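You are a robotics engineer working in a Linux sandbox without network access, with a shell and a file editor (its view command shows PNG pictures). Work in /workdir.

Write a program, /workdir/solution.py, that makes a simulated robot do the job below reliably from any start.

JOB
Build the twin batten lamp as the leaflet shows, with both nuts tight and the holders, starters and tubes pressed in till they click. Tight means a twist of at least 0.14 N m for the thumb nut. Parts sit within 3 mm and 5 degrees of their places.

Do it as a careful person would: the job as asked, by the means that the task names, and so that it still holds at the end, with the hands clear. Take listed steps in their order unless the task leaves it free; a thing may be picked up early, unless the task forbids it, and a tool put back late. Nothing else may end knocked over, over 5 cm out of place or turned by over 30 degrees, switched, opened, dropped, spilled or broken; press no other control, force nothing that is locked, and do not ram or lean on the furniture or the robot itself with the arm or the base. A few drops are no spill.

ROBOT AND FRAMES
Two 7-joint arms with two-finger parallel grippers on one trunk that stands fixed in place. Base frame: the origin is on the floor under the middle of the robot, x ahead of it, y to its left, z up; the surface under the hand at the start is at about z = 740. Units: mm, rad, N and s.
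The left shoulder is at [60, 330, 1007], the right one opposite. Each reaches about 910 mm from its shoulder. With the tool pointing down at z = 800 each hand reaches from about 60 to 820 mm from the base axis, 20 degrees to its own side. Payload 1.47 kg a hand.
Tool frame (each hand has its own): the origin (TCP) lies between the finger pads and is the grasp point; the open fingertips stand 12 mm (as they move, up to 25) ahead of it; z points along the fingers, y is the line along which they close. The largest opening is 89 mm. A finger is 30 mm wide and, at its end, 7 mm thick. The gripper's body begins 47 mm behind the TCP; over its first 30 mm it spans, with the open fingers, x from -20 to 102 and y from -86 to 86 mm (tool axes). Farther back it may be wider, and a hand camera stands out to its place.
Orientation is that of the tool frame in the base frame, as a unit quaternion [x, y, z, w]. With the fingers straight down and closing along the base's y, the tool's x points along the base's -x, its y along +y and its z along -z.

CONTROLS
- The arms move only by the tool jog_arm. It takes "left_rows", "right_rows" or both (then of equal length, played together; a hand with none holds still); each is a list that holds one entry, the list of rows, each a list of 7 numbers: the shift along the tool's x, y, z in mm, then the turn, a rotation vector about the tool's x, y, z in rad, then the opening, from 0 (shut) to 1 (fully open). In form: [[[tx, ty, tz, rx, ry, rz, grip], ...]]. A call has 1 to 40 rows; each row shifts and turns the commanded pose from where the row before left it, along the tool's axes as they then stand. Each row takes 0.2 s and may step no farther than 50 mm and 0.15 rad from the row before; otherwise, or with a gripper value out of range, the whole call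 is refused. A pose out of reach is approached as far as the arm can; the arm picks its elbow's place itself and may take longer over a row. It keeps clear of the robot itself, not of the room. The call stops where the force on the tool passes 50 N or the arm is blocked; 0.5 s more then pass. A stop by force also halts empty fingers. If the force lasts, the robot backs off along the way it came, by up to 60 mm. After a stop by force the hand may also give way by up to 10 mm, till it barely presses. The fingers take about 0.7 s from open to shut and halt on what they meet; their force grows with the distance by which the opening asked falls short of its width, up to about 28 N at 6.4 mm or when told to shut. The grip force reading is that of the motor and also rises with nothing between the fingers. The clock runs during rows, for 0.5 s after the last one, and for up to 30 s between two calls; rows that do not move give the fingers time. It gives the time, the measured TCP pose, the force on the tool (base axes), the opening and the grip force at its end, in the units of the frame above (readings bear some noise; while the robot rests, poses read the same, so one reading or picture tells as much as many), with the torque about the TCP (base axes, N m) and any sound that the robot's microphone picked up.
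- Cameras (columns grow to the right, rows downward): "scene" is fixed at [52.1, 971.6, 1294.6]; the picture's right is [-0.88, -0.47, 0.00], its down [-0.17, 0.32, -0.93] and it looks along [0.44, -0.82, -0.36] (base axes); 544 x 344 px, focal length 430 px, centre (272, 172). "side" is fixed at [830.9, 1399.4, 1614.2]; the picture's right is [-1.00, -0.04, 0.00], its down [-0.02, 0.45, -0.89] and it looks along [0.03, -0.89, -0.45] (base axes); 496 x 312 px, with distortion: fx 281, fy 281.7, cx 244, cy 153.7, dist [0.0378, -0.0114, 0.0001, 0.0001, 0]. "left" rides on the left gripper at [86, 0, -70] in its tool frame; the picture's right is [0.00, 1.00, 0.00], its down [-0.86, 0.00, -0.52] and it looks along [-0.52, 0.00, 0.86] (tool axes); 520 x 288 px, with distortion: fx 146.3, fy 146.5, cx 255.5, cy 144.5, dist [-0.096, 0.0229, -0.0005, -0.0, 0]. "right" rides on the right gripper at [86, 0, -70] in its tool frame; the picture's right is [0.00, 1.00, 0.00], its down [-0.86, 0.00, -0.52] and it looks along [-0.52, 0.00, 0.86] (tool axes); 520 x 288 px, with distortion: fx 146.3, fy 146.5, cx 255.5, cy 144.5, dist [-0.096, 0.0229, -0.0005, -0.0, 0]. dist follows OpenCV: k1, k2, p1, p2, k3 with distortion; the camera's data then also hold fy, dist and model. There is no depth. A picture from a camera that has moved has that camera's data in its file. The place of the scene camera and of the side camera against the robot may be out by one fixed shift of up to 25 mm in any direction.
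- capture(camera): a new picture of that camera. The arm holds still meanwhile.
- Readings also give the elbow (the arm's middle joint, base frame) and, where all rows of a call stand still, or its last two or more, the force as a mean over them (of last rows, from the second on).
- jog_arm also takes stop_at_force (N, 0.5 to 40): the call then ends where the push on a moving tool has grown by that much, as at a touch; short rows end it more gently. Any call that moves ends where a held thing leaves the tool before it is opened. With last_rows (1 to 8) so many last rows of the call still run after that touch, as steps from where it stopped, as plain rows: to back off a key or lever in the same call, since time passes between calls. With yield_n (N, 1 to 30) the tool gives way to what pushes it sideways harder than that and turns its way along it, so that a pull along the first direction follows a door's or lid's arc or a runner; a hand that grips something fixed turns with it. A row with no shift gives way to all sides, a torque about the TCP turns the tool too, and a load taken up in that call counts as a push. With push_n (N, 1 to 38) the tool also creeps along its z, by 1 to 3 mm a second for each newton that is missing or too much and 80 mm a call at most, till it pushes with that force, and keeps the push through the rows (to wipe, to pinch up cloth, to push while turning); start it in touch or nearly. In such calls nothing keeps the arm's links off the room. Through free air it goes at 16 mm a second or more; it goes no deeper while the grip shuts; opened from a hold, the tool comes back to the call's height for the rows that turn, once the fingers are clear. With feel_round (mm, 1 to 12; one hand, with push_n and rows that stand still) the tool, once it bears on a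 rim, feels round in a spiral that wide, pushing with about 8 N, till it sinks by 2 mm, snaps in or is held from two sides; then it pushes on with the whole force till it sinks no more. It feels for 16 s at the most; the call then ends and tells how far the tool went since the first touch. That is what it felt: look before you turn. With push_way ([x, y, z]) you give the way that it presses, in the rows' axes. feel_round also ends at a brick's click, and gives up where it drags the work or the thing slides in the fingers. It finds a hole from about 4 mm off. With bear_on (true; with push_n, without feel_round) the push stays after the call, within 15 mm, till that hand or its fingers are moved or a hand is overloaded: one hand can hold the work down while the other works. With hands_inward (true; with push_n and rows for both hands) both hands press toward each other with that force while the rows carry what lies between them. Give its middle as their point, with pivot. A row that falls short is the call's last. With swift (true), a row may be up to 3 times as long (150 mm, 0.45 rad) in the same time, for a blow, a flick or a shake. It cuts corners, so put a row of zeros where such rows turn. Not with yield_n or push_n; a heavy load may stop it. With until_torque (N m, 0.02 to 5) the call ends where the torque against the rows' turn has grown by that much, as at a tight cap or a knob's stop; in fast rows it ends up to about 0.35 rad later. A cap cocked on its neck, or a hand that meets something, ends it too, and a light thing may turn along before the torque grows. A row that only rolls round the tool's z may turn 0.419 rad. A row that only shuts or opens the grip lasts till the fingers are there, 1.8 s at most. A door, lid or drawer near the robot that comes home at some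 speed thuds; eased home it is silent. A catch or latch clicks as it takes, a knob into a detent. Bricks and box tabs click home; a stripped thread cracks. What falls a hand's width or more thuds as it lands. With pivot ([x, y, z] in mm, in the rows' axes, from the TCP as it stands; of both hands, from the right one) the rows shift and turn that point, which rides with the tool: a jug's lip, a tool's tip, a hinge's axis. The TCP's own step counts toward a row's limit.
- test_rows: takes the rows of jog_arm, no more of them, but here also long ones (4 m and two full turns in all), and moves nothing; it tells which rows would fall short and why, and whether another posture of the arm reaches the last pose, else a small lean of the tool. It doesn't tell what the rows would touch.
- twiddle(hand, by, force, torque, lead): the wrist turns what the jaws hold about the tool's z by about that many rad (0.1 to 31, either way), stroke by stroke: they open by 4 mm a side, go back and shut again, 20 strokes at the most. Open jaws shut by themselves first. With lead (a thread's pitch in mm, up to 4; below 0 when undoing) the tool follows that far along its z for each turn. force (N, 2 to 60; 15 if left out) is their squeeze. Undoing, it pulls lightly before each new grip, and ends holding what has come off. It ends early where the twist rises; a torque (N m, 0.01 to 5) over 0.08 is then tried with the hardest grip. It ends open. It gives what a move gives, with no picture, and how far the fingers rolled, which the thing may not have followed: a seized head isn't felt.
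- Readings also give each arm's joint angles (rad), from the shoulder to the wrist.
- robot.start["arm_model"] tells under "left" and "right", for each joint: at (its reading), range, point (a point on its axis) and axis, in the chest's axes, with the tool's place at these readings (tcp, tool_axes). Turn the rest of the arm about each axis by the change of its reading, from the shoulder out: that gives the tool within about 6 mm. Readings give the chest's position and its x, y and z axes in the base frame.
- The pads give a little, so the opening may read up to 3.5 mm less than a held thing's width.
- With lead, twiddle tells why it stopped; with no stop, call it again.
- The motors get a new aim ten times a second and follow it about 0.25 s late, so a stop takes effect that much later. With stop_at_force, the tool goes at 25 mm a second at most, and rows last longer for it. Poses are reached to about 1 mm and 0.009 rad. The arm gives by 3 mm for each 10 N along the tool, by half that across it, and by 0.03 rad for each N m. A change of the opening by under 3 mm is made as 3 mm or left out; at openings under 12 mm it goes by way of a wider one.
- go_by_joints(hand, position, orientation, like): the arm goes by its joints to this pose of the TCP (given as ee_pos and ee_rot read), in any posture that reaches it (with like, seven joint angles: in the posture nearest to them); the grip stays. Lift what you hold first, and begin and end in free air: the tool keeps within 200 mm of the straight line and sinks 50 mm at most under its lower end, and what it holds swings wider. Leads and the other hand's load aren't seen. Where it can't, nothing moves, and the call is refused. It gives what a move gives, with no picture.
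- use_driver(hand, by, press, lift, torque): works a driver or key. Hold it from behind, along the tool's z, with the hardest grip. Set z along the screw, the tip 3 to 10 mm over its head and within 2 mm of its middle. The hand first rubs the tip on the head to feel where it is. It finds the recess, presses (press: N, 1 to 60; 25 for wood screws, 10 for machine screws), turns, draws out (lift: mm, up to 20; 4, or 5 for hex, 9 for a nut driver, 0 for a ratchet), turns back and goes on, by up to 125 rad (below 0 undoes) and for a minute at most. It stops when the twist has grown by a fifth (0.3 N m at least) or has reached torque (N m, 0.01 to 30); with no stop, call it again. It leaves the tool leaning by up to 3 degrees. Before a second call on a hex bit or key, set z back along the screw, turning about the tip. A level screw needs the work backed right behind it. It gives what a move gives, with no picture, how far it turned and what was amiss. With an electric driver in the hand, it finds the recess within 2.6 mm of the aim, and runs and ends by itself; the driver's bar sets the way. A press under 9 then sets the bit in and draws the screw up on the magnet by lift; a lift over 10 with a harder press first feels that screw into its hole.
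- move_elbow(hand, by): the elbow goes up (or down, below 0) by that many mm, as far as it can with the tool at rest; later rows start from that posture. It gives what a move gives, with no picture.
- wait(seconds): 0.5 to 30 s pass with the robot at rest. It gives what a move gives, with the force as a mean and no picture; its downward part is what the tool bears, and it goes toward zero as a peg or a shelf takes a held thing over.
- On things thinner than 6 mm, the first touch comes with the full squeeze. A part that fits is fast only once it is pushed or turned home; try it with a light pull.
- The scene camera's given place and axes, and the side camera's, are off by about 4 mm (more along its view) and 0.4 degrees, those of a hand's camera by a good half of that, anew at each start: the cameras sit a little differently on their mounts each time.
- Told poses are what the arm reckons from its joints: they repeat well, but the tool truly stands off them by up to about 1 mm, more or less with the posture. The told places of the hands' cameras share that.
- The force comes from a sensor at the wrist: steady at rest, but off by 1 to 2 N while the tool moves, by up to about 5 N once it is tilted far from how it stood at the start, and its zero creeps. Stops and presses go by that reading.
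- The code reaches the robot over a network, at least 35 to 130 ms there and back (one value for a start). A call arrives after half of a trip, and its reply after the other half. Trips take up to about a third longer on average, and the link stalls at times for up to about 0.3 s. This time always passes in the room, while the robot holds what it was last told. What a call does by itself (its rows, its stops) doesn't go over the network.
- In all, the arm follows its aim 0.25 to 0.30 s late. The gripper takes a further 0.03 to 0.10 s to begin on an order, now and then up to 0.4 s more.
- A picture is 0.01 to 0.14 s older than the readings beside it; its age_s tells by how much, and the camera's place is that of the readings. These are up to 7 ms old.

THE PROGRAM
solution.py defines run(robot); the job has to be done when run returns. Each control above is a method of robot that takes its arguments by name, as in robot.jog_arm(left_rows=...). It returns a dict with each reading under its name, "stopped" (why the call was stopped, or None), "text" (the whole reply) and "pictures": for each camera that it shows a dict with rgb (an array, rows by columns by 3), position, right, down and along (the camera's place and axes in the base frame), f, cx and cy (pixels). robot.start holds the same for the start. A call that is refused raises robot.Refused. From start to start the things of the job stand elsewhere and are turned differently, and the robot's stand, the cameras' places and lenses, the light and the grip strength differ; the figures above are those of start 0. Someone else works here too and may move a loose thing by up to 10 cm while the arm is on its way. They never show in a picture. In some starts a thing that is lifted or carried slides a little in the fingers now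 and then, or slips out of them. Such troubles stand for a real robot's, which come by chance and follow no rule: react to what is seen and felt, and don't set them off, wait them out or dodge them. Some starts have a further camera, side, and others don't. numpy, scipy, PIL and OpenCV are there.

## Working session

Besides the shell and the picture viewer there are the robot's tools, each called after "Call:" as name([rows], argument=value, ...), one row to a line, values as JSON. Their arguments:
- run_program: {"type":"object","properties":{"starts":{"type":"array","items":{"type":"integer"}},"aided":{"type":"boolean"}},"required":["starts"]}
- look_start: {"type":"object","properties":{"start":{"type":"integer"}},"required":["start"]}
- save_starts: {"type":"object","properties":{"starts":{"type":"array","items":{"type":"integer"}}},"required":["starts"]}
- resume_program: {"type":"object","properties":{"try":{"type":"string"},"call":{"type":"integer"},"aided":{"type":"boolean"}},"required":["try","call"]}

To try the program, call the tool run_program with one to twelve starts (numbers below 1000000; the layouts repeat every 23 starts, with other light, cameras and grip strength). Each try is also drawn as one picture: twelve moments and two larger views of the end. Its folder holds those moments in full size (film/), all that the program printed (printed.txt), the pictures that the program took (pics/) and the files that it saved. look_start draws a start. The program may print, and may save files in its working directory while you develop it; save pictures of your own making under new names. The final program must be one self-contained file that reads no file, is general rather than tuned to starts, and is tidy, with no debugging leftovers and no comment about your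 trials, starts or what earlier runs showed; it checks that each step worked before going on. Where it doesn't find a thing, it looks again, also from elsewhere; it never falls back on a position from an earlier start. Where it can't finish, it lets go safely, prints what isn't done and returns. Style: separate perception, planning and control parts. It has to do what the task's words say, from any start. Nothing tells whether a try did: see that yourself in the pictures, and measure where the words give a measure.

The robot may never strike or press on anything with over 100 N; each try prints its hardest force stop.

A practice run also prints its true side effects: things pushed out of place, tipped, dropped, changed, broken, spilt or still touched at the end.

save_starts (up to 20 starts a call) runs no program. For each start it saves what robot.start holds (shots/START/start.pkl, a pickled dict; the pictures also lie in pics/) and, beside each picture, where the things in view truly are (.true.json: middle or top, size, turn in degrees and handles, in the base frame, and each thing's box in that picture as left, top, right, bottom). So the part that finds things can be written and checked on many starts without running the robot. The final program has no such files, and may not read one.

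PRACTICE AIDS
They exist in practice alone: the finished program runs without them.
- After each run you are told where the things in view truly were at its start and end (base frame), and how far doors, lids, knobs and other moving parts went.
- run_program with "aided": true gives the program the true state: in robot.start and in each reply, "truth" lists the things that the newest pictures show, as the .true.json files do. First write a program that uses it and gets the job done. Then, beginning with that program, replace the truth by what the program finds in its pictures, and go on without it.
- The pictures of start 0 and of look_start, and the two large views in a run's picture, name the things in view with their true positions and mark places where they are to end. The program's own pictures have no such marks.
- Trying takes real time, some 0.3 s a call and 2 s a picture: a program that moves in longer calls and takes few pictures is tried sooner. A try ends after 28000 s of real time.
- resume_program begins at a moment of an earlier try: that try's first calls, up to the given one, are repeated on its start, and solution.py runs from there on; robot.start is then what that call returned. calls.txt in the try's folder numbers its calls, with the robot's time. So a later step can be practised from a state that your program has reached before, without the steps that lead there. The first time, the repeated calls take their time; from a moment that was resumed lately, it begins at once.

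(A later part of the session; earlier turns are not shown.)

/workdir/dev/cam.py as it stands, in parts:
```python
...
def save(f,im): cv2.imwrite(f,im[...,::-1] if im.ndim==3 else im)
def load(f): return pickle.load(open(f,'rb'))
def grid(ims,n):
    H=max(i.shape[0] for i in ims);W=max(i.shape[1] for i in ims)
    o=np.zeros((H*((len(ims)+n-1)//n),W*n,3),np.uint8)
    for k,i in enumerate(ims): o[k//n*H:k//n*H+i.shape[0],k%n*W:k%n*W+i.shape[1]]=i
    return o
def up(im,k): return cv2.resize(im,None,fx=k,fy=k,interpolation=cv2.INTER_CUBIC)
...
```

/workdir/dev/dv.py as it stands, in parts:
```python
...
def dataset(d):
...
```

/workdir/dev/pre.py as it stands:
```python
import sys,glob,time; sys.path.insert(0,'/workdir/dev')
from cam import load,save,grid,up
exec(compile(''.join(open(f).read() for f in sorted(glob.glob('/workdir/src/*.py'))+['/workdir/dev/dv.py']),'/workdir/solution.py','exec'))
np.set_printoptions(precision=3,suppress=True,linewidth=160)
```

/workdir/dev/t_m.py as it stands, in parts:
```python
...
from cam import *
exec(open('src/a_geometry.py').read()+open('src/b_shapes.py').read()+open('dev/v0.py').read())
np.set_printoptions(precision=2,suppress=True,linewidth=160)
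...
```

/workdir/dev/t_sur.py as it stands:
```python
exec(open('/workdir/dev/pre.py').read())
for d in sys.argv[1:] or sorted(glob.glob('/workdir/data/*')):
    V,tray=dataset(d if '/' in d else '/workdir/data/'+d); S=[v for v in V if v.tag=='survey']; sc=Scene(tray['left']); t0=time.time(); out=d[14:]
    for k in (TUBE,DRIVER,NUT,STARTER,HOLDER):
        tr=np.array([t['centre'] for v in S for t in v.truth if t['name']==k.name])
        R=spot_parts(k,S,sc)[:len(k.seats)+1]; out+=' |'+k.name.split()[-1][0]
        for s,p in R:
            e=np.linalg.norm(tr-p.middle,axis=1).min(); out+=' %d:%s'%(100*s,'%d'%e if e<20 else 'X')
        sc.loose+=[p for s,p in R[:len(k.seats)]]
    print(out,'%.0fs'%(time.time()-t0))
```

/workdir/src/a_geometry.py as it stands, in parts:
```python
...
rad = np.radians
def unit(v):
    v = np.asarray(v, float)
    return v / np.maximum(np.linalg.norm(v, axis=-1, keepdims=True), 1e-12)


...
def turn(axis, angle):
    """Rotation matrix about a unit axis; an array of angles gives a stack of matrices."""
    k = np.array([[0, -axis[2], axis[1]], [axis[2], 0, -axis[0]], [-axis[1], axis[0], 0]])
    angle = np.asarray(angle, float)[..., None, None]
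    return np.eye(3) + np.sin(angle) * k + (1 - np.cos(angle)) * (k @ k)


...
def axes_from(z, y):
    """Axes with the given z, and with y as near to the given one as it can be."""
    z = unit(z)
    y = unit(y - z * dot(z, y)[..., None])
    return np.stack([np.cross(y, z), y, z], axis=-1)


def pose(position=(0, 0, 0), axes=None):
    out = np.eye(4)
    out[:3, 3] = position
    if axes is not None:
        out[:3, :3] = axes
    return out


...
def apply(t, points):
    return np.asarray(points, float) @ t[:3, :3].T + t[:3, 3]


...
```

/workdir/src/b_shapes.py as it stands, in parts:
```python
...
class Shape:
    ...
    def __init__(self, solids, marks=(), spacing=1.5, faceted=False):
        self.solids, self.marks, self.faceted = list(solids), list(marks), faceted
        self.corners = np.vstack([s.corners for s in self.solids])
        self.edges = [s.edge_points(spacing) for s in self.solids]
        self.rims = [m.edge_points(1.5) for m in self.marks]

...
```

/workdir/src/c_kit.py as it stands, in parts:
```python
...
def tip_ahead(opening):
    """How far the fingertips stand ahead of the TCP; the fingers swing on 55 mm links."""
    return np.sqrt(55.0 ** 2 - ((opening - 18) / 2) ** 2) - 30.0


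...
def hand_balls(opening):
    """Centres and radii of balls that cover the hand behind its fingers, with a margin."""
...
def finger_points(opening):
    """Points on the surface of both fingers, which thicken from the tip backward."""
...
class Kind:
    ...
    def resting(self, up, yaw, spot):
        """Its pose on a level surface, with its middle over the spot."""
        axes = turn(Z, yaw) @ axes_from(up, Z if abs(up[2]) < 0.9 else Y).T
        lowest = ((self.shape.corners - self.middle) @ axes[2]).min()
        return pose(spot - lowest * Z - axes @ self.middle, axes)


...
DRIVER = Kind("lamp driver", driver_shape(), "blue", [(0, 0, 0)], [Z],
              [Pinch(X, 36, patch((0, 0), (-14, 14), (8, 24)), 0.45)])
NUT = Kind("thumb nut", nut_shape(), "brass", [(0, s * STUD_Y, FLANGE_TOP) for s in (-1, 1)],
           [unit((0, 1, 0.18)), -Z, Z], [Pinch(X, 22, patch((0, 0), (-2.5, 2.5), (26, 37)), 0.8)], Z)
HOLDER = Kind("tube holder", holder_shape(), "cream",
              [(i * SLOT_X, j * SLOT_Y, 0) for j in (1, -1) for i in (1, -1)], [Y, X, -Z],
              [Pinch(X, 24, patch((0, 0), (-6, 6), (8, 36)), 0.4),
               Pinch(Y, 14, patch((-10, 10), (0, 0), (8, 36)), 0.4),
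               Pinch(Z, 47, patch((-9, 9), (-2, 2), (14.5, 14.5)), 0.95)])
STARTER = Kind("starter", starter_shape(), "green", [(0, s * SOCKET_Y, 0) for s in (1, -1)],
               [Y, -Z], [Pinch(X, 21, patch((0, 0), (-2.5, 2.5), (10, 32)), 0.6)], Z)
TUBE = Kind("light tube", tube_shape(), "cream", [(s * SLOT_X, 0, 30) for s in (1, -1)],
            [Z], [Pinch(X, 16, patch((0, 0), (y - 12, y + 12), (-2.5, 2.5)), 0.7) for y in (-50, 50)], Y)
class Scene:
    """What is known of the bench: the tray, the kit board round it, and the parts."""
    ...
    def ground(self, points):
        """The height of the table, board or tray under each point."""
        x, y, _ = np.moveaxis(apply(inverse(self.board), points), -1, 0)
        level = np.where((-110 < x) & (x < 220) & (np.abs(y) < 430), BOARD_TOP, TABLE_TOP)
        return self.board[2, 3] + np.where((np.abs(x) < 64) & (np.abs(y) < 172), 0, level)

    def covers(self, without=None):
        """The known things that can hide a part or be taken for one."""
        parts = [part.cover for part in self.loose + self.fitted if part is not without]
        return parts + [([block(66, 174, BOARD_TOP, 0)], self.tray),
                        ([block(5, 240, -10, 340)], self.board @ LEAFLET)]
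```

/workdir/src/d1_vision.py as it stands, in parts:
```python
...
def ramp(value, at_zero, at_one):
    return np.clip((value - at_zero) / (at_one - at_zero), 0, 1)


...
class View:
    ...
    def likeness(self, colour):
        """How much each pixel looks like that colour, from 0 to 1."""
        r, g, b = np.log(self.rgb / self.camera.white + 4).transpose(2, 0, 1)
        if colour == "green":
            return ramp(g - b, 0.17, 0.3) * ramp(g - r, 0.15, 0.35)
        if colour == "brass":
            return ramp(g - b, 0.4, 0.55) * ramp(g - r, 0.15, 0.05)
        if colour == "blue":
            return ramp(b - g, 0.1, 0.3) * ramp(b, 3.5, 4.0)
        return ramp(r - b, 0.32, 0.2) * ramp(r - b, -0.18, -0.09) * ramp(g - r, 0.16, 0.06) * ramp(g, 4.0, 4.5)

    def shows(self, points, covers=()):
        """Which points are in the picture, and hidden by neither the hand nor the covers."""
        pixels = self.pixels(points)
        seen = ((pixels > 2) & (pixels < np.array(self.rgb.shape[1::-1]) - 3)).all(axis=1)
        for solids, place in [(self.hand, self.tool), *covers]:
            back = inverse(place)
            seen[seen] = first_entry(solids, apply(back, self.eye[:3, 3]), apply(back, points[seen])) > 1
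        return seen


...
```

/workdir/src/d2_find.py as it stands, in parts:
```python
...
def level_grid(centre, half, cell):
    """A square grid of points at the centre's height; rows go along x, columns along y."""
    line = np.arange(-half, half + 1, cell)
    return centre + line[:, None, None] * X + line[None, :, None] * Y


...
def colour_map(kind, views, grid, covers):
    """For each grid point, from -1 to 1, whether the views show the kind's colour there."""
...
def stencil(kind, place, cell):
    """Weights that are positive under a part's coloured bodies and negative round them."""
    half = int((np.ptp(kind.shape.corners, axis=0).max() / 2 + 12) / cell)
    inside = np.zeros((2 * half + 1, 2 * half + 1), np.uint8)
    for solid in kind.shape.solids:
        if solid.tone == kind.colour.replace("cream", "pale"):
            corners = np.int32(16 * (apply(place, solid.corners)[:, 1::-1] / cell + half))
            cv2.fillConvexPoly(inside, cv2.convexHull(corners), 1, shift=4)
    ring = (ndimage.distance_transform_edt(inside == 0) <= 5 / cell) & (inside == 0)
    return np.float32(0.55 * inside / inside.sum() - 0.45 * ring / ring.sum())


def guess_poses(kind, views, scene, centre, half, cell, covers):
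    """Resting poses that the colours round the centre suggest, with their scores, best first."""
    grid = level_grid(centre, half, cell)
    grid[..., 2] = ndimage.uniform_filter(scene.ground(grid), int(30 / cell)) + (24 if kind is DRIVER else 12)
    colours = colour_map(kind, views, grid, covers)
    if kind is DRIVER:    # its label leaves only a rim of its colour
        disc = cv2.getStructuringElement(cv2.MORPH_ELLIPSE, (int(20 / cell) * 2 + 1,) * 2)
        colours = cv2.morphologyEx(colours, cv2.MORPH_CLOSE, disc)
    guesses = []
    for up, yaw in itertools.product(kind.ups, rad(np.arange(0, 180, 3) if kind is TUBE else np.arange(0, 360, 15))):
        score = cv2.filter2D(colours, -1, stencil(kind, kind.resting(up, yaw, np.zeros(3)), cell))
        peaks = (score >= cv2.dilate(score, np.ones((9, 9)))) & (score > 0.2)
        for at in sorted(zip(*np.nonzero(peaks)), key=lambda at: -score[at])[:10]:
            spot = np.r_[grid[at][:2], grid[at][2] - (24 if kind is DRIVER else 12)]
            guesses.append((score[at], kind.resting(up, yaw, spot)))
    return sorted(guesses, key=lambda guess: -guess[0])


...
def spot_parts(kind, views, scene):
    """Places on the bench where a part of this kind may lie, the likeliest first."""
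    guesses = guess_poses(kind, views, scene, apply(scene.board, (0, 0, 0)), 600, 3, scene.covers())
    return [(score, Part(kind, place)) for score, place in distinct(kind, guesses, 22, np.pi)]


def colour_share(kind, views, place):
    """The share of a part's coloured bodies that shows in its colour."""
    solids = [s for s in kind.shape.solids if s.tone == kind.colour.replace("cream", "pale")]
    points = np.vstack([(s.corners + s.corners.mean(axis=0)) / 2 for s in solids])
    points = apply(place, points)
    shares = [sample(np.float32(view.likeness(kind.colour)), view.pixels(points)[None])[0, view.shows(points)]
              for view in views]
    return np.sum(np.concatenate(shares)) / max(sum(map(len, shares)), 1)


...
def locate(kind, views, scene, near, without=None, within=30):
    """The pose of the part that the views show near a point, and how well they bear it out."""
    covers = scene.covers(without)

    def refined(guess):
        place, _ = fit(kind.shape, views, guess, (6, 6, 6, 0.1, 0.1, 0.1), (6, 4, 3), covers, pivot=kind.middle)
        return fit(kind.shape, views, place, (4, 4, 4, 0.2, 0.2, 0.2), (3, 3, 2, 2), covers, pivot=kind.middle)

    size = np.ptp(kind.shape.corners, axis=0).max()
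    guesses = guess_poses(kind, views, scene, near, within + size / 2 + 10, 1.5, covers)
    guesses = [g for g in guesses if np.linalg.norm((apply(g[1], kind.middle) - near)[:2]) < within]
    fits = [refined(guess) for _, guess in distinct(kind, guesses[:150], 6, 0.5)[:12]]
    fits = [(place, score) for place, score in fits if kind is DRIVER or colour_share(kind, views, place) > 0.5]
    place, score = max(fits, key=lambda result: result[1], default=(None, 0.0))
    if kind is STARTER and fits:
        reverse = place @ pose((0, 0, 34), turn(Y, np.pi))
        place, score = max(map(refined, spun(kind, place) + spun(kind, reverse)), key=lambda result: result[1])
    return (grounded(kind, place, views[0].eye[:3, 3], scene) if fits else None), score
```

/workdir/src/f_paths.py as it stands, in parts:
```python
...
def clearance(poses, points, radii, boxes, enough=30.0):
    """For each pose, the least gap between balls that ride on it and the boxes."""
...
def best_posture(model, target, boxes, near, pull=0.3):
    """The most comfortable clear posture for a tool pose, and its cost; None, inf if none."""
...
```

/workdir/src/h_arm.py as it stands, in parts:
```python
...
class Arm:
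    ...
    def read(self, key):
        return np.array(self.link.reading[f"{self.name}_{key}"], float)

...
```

```bash
cd /workdir && python - <<'E'
s=open('src/d2_find.py').read()
s=s.replace("def guess_poses(kind, views, scene, centre, half, cell, covers):","def guess_poses(kind, ups, views, scene, centre, half, cell, covers):").replace("itertools.product(kind.ups, rad","itertools.product(ups, rad")
s=s.replace("guess_poses(kind, views, scene, apply(scene.board, (0, 0, 0)), 600","guess_poses(kind, kind.ups[:1], views, scene, scene.board[:3, 3], 600").replace("guess_poses(kind, views, scene, near,","guess_poses(kind, kind.ups, views, scene, near,")
open('src/d2_find.py','w').write(s)
s=open('src/d1_vision.py').read()
s=s.replace("            return ramp(b - g, 0.1, 0.3) * ramp(b, 3.5, 4.0)","            return cv2.dilate(ramp(b - g, 0.04, 0.14) * ramp(b - r, 0.1, 0.25) * ramp(b, 3.7, 4.2), np.ones((3, 3)))")
open('src/d1_vision.py','w').write(s)
E
python dev/t_sur.py
cat > /tmp/a.py <<'E'
exec(open('/workdir/dev/pre.py').read())
ims=[]
for d in (1,13,8,2):
    V,tray=dataset(f'/workdir/data/{d}'); S=[v for v in V if v.tag=='survey']; sc=Scene(tray['left'])
    g=level_grid(sc.board[:3,3],600,3); g[...,2]=sc.ground(g)+12
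    m=np.dstack([colour_map(k,S,g,sc.covers()) for k in (HOLDER,NUT,DRIVER)]); ims.append(up(np.uint8((m+1)*127)[::-1,::-1][70:330],2))
save('/tmp/a.png',grid(ims,2))
E
python /tmp/a.py
```

```text
1 |t 81:10 81:8 39:X |d 25:X 25:15 |n 73:1 67:7 38:X |s 80:8 80:1 |h 74:0 67:6 66:0 59:X 58:4 3s
10 |t 79:9 77:9 20:X |d 47:6 35:X |n 73:2 55:1 35:X |s 80:8 74:10 |h 67:1 63:7 62:6 42:6 36:X 3s
12 |t 79:9 77:9 39:X |d 46:9 43:16 |n 64:2 54:1 34:X |s 76:1 75:9 |h 73:1 66:2 63:10 50:6 39:X 3s
13 |t 84:8 83:9 20:X |d 39:8 33:X |n 62:1 59:2 33:X |s 78:9 67:7 |h 77:1 66:4 58:2 58:8 37:X 3s
15 |t 81:10 78:10 41:X |d 42:10 37:18 |n 69:0 58:3 36:X |s 75:6 69:7 |h 72:1 71:7 69:0 62:6 35:X 3s
18 |t 80:8 79:8 20:X |d 41:7 32:X |n 67:3 60:2 30:X |s 78:8 74:9 |h 69:1 69:6 62:5 61:3 35:X 3s
19 |t 85:8 84:9 38:X |d 27:19 25:15 |n 70:2 36:0 35:X |s 79:8 70:9 |h 67:1 65:1 59:6 58:2 49:X 3s
2 |t 84:8 80:9 36:X |d 27:18 22:17 |n 73:2 70:2 31:X |s 79:7 68:9 |h 67:2 64:5 58:6 50:6 43:X 3s
3 |t 81:8 79:10 36:X |d 53:5 33:X |n 68:0 45:X 30:0 |s 75:1 65:3 |h 81:0 68:3 60:5 46:3 41:X 3s
4 |t 79:9 77:8 36:X |d 36:11 32:X |n 73:2 59:0 36:X |s 81:2 70:5 |h 73:1 66:1 65:0 57:3 36:X 3s
6 |t 85:8 83:8 40:X |d 44:13 33:X |n 71:2 59:1 33:X |s 78:7 76:2 |h 69:10 60:6 57:0 48:10 42:X 3s
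8 |t 78:9 77:8 37:X |d 45:4 36:19 |n 61:1 60:1 37:X |s 74:0 61:12 |h 70:1 68:9 65:1 52:4 33:X 3s
9 |t 80:8 80:9 40:X |d 39:5 37:X |n 68:2 56:0 32:X |s 79:1 70:1 |h 67:2 59:3 51:10 40:8 37:X 3s
```

View /tmp/a.png

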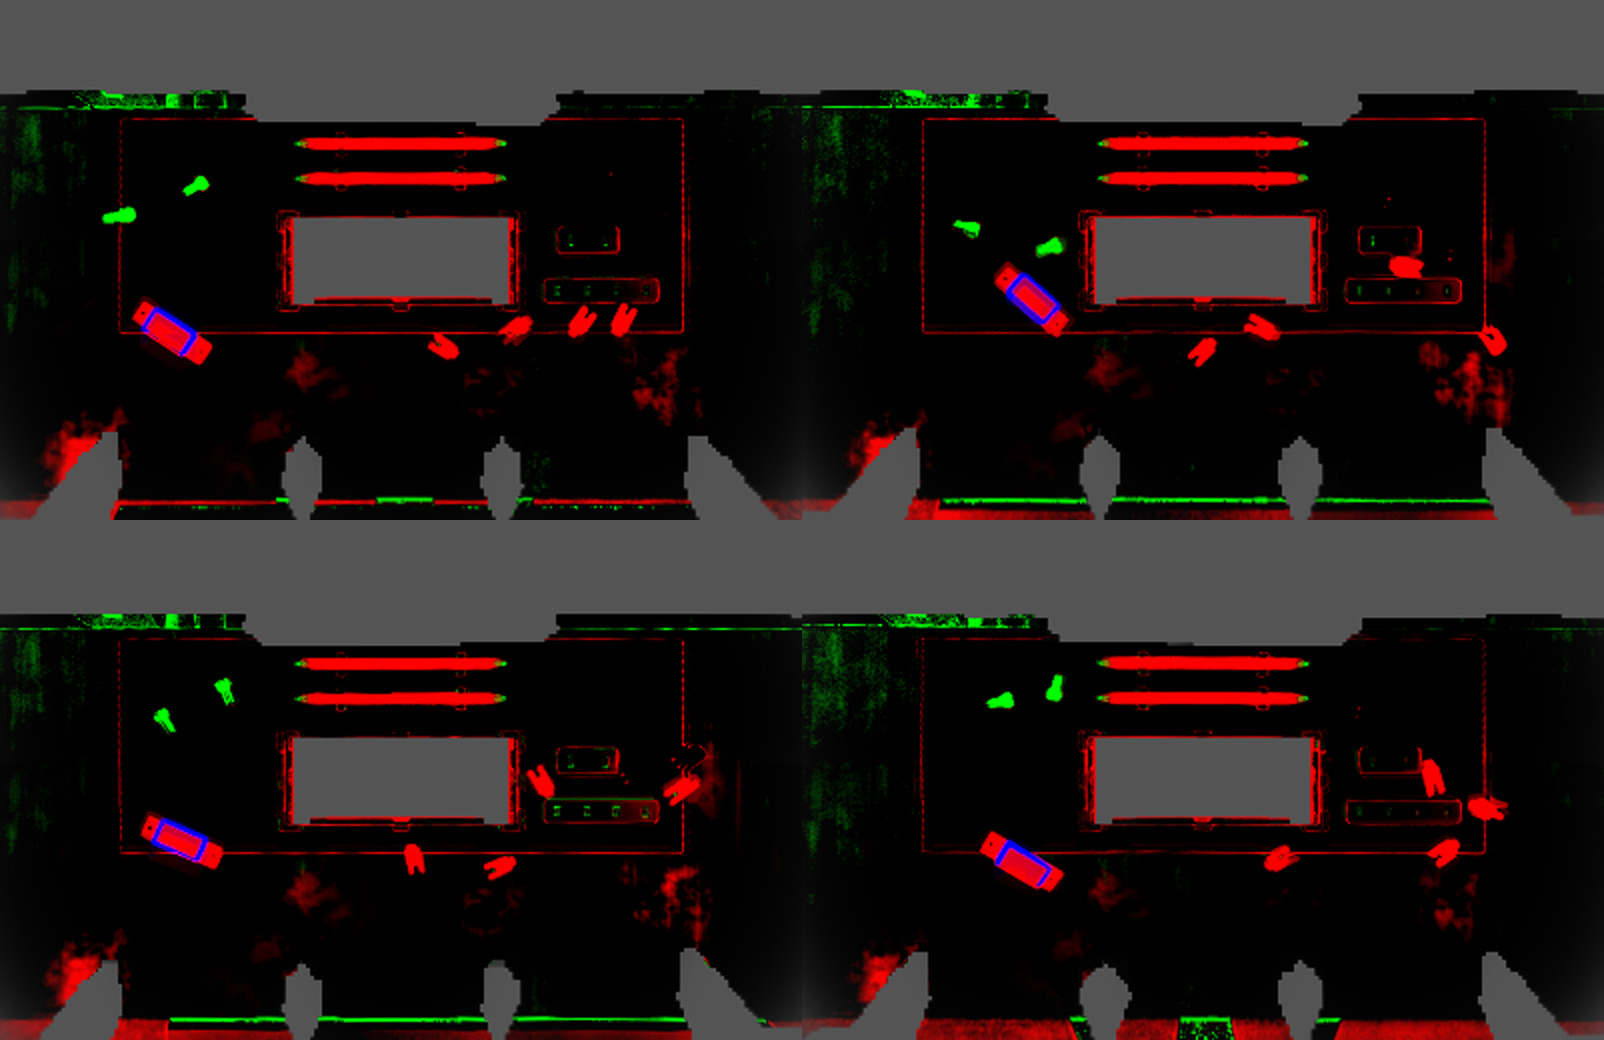

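```bash
cd /workdir && python - <<'E'
s=open('src/d2_find.py').read()
s=s.replace('''    for solid in kind.shape.solids:
        if solid.tone == kind.colour.replace("cream", "pale"):
            corners = np.int32(16 * (apply(place, solid.corners)[:, 1::-1] / cell + half))
            cv2.fillConvexPoly(inside, cv2.convexHull(corners), 1, shift=4)
''','''    for solid in kind.shape.bulk:
        corners = np.int32(16 * (apply(place, solid.corners)[:, 1::-1] / cell + half))
        cv2.fillConvexPoly(inside, cv2.convexHull(corners), 1, shift=4)
''').replace("under a part's coloured bodies and negative round them","under a part and negative round it")
s=s.replace('''    if kind is DRIVER:    # its label leaves only a rim of its colour
        disc = cv2.getStructuringElement(cv2.MORPH_ELLIPSE, (int(20 / cell) * 2 + 1,) * 2)
        colours = cv2.morphologyEx(colours, cv2.MORPH_CLOSE, disc)
''','')
s=s.replace(" + (24 if kind is DRIVER else 12)\n    colours = colour_map(kind, views, grid, covers)","\n    colours = colour_map(kind, views, grid + 12 * Z, covers)")
s=s.replace('''            spot = np.r_[grid[at][:2], grid[at][2] - (24 if kind is DRIVER else 12)]
            guesses.append((score[at], kind.resting(up, yaw, spot)))''','''            guesses.append((score[at], kind.resting(up, yaw, grid[at])))''')
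s=s.replace('''    solids = [s for s in kind.shape.solids if s.tone == kind.colour.replace("cream", "pale")]
    points = np.vstack([(s.corners + s.corners.mean(axis=0)) / 2 for s in solids])
    points = apply(place, points)
''','''    points = apply(place, np.vstack([(s.corners + s.corners.mean(axis=0)) / 2 for s in kind.shape.bulk]))
''').replace("The share of a part's coloured bodies that shows","The share of a part that shows").replace("if kind is DRIVER or colour_share","if colour_share")
open('src/d2_find.py','w').write(s)
s=open('src/d1_vision.py').read()
i=s.index('        if colour == "brass":'); j=s.index('    def shows')
s=s[:i]+'''        if colour == "brass":
            return ramp(2 * g - r - b, 0.17, 0.3) * ramp(r - b, 0.25, 0.45)
        cream = ramp(r - b, 0.32, 0.2) * ramp(r - b, -0.18, -0.09) * ramp(g - r, 0.16, 0.06) * ramp(g, 3.9, 4.3)
        return np.maximum(cream, ramp(b - g, -0.02, 0.08) * ramp(b, 3.7, 4.2)) if colour == "blue" else cream

'''+s[j:]
open('src/d1_vision.py','w').write(s)
s=open('src/b_shapes.py').read()
s=s.replace("        self.edges = [","        self.bulk = [s for s in self.solids if s.hull.volume > 500]    # all but the pins\n        self.edges = [")
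open('src/b_shapes.py','w').write(s)
E
python dev/t_sur.py
```

```text
1 |t 81:9 81:8 39:X |d 61:7 34:X |n 79:1 66:7 44:18 |s 80:8 80:1 |h 73:0 67:6 66:0 58:4 34:X 3s
10 |t 78:9 78:9 35:X |d 53:4 35:X |n 73:2 70:1 22:X |s 80:8 74:10 |h 67:1 63:7 62:6 42:6 35:X 3s
12 |t 80:9 78:9 38:X |d 51:3 36:X |n 81:2 72:1 38:X |s 76:1 75:9 |h 73:1 65:2 64:10 50:6 35:X 3s
13 |t 84:8 83:9 27:X |d 51:2 36:X |n 77:2 66:1 37:X |s 78:9 67:7 |h 77:1 65:4 58:8 57:2 37:X 3s
15 |t 82:10 78:10 41:X |d 56:3 32:X |n 77:0 73:3 25:X |s 75:6 69:7 |h 71:1 70:7 68:0 62:6 33:X 3s
18 |t 82:8 78:8 26:X |d 56:4 38:X |n 78:2 78:3 36:X |s 78:8 74:9 |h 69:1 69:6 60:5 59:3 35:X 3s
19 |t 85:8 83:8 38:X |d 58:9 36:X |n 78:2 69:0 26:X |s 79:8 70:9 |h 67:1 65:1 59:6 55:2 39:X 3s
2 |t 84:8 80:7 39:X |d 65:10 36:X |n 78:2 73:2 39:X |s 79:7 68:9 |h 64:2 64:5 57:6 50:6 45:X 3s
3 |t 81:8 80:10 40:X |d 57:5 39:X |n 76:0 65:0 |s 75:1 65:3 |h 79:0 68:3 60:5 44:3 41:X 3s
4 |t 79:9 77:8 36:X |d 54:8 38:X |n 75:0 74:2 34:X |s 81:2 70:5 |h 73:1 65:0 63:1 57:3 36:X 2s
6 |t 85:8 84:8 40:X |d 62:2 34:X |n 76:1 75:2 24:X |s 78:7 76:2 |h 69:10 59:6 57:0 48:10 37:X 3s
8 |t 78:9 77:8 35:X |d 61:3 38:X |n 76:2 72:1 36:X |s 74:0 61:12 |h 68:9 67:1 65:1 52:4 34:X 3s
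9 |t 80:8 80:9 40:X |d 57:1 40:X |n 75:0 74:2 |s 79:1 70:1 |h 67:2 56:3 51:10 40:8 37:X 2s
```

```bash
cd /workdir && cat > src/g_transfers.py <<'E'


# ======================================================================================
# Planning: how to take a part and where to put it
# ======================================================================================

APPROACH = 45.0   # from how far the fingers come at a part
RELEASE = 9.0     # by how much they open to let go


@dataclass(eq=False)
class Grasp:
    hold: np.ndarray    # the tool's pose in the part's frame
    width: float
    opening: float
    cost: float


@dataclass(eq=False)
class Transfer:
    arm: object
    part: Part
    grasp: Grasp
    goal: np.ndarray    # the part's pose in the tray's frame
    seat: tuple         # None if the part is only laid down anew
    cost: float


def hand_room(tools, opening, boxes):
    """For each tool pose, the least gap between the hand and the boxes."""
    return np.minimum(clearance(tools, finger_points(opening), 0.0, boxes, 9.0),
                      clearance(tools, *hand_balls(opening), boxes, 9.0))


def grasp_axes(part, pinch):
    """Tool axes, in the part's frame, that come from above with a fairly level closing line."""
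    up, spin = part.pose[2, :3], part.kind.spin
    lines = [pinch.axis, -pinch.axis]
    if spin is not None:
        lines = turn(spin, rad(np.arange(0, 360, 15))) @ unit(np.cross(spin, up) + 1e-6 * pinch.axis)
    leans = np.arange(-20, 21, 10) if part.kind in (DRIVER, TUBE) else np.arange(-54, 55, 6)
    return [axes_from(turn(line, lean) @ (line * (line @ up) - up), line)
            for line in lines if abs(line @ up) < 0.62 for lean in rad(leans)]


def plan_grasps(part, boxes, least_room=1.5):
    """The ways in which the fingers get round a part where it lies."""
    grasps = []
    steps = np.array(list(itertools.product(np.arange(-12, 13, 4), [0], [-3, -1, 0.5, 2, 3.5, 5, 7, 10])))
    for pinch in part.kind.pinches:
        centre = pinch.spots.mean(axis=0)
        for axes in grasp_axes(part, pinch):
            spots = (pinch.spots - centre) @ axes - steps[:, None]
            share = np.mean((np.abs(spots[..., 0]) < 14.5) & (spots[..., 2] < 0), axis=1)
            holds = np.array([pose(centre + axes @ (step - tip_ahead(pinch.width) * Z), axes) for step in steps])
            tools = part.pose @ holds
            room = np.where(share >= pinch.share, 9.0, 0.0)
            room[room > 0] = hand_room(tools[room > 0], pinch.width, boxes)
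            room[clearance(tools, *hand_balls(pinch.width), part.boxes(), 1.0) < 0] = -9
            cost = (2.5 * (1 - share) + 0.015 * np.abs(steps[:, 0]) + 0.15 * np.maximum(3.5 - room, 0)
                    + abs(tools[0, 2, 1]) + 1 + tools[0, 2, 2])
            wanted = (share >= pinch.share) & (room >= least_room)
            found = []
            for play, penalty in ((9, 0.0), (5.5, 0.3), (3, 0.9)):
                fits = wanted.copy()
                for back in (0, 15, APPROACH):
                    fits[fits] = hand_room(tools[fits] @ pose(-back * Z), pinch.width + 2 * play, boxes) >= least_room
                found += [Grasp(holds[i], pinch.width, pinch.width + 2 * play, cost[i] + penalty)
                          for i in np.flatnonzero(fits)]
                wanted &= ~fits
            grasps += sorted(found, key=lambda grasp: grasp.cost)[:4]
    return grasps


def seat_goals(kind, seats):
    """All poses in which a part sits rightly in one of the seats."""
    yaws = np.arange(0, 360, 15 if kind is NUT else 180)
    spins = np.arange(0, 360, 15) if kind is TUBE else [0]
    return [(seat, pose(seat, turn(Z, rad(yaw)) @ turn(Y, rad(spin))))
            for seat in seats for yaw in yaws for spin in spins]


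def plan_transfer(arms, part, grasps, goals, scene):
    """The best way to take a part to one of the goals without letting go of it, or None."""
    boxes, options, postures = scene.boxes(without=part), [], {}

    def posture_cost(arm, tool):
        key = (arm.name, *np.round(tool[:3, 3] / 20), *np.round(tool[:3, 1:3].ravel() * 12))
        if key not in postures:
            postures[key] = best_posture(arm.model, tool, boxes, arm.joints, pull=0)[1]
        return postures[key]

    for width in {grasp.width for grasp in grasps}:
        group = [grasp for grasp in grasps if grasp.width == width]
        holds = np.array([grasp.hold for grasp in group])
        for seat, goal in goals:
            tools = scene.tray @ goal @ holds
            tilt = np.arccos(np.clip(-tools[:, 2, 2], -1, 1))
            usable = (tilt < rad(78)) & (np.abs(tools[:, 2, 1]) < 0.4)
            cost = 0.5 * tilt ** 2
            if seat and part.kind not in (DRIVER, TUBE):    # the camera has to look down on the seat
                usable &= tools[:, 2, 0] > 0
                cost = 3 * (tilt - rad(63)) ** 2
            room = np.zeros(len(tools))
            room[usable] = hand_room(tools[usable], width + RELEASE, boxes)
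            cost += 0.08 * (9 - room)
            options += [(group[i].cost + cost[i], group[i], seat, goal, tools[i])
                        for i in np.flatnonzero(room > (2.5 if seat else 1.0))]
    best = None
    for cost, grasp, seat, goal, tool in sorted(options, key=lambda option: option[0]):
        if best and (cost >= best.cost or len(postures) > 250):
            break
        for arm in arms:
            total = cost + posture_cost(arm, part.pose @ grasp.hold)
            if total < (best.cost if best else np.inf):
                total += posture_cost(arm, tool)
            if total < (best.cost if best else np.inf):
                best = Transfer(arm, part, grasp, goal, seat, total)
    return best
E
sed -i 's/(8, 36)), 0.4),/(8, 36)), 0.28),/' src/c_kit.py && grep -n "0.28" src/c_kit.py
cat > dev/mk_layouts.py <<'E'
exec(open('/workdir/dev/pre.py').read())
import os
K={k.name:k for k in (DRIVER,NUT,HOLDER,STARTER,TUBE)}
L=load('/workdir/dev/layouts.pkl') if os.path.exists('/workdir/dev/layouts.pkl') else {}
for d in sorted(glob.glob('/workdir/data/*')):
    n=int(d[14:])
    if n in L: continue
    V,tray=dataset(d); C=[v for v in V if v.tag[0]=='close']; out=[]
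    for a,b in zip(C[::2],C[1::2]):
        k=K[a.tag[1]]; T,s=locate(k,[a,b],Scene(tray[a.h]),np.array(a.tag[2]),within=15); out.append((k.name,T)); print(n,k.name[-6:],round(s,2),(apply(T,k.middle)-a.tag[2]).round(1)) if s<.75 or np.abs(apply(T,k.middle)-a.tag[2]).max()>2 else 0
    L[n]=(tray['right'],out+[(TUBE.name,tray['right']@pose((x,0,2))) for x in (123,175)])
pickle.dump(L,open('/workdir/dev/layouts.pkl','wb'))
E
python dev/mk_layouts.py
```

```text
151:              [Pinch(X, 24, patch((0, 0), (-6, 6), (8, 36)), 0.28),
152:               Pinch(Y, 14, patch((-10, 10), (0, 0), (8, 36)), 0.28),
12 tarter 0.73 [-0.5  1.   0.7]
18 mb nut 0.74 [-0.4 -2.  -0.4]
18 mb nut 0.75 [ 0.1 -2.6 -0. ]
19 mb nut 0.71 [0.5 1.2 0.3]
19 mb nut 0.72 [-0.   2.   0.6]
19 tarter 0.67 [ 0.7 -0.5  1.6]
2 holder 0.75 [-0.3  0.1 -2.5]
3 mb nut 0.74 [-0.4 -0.3  0.4]
4 driver 0.74 [0.4 1.  1.3]
4 mb nut 0.72 [ 0.1 -0.5  0.7]
```

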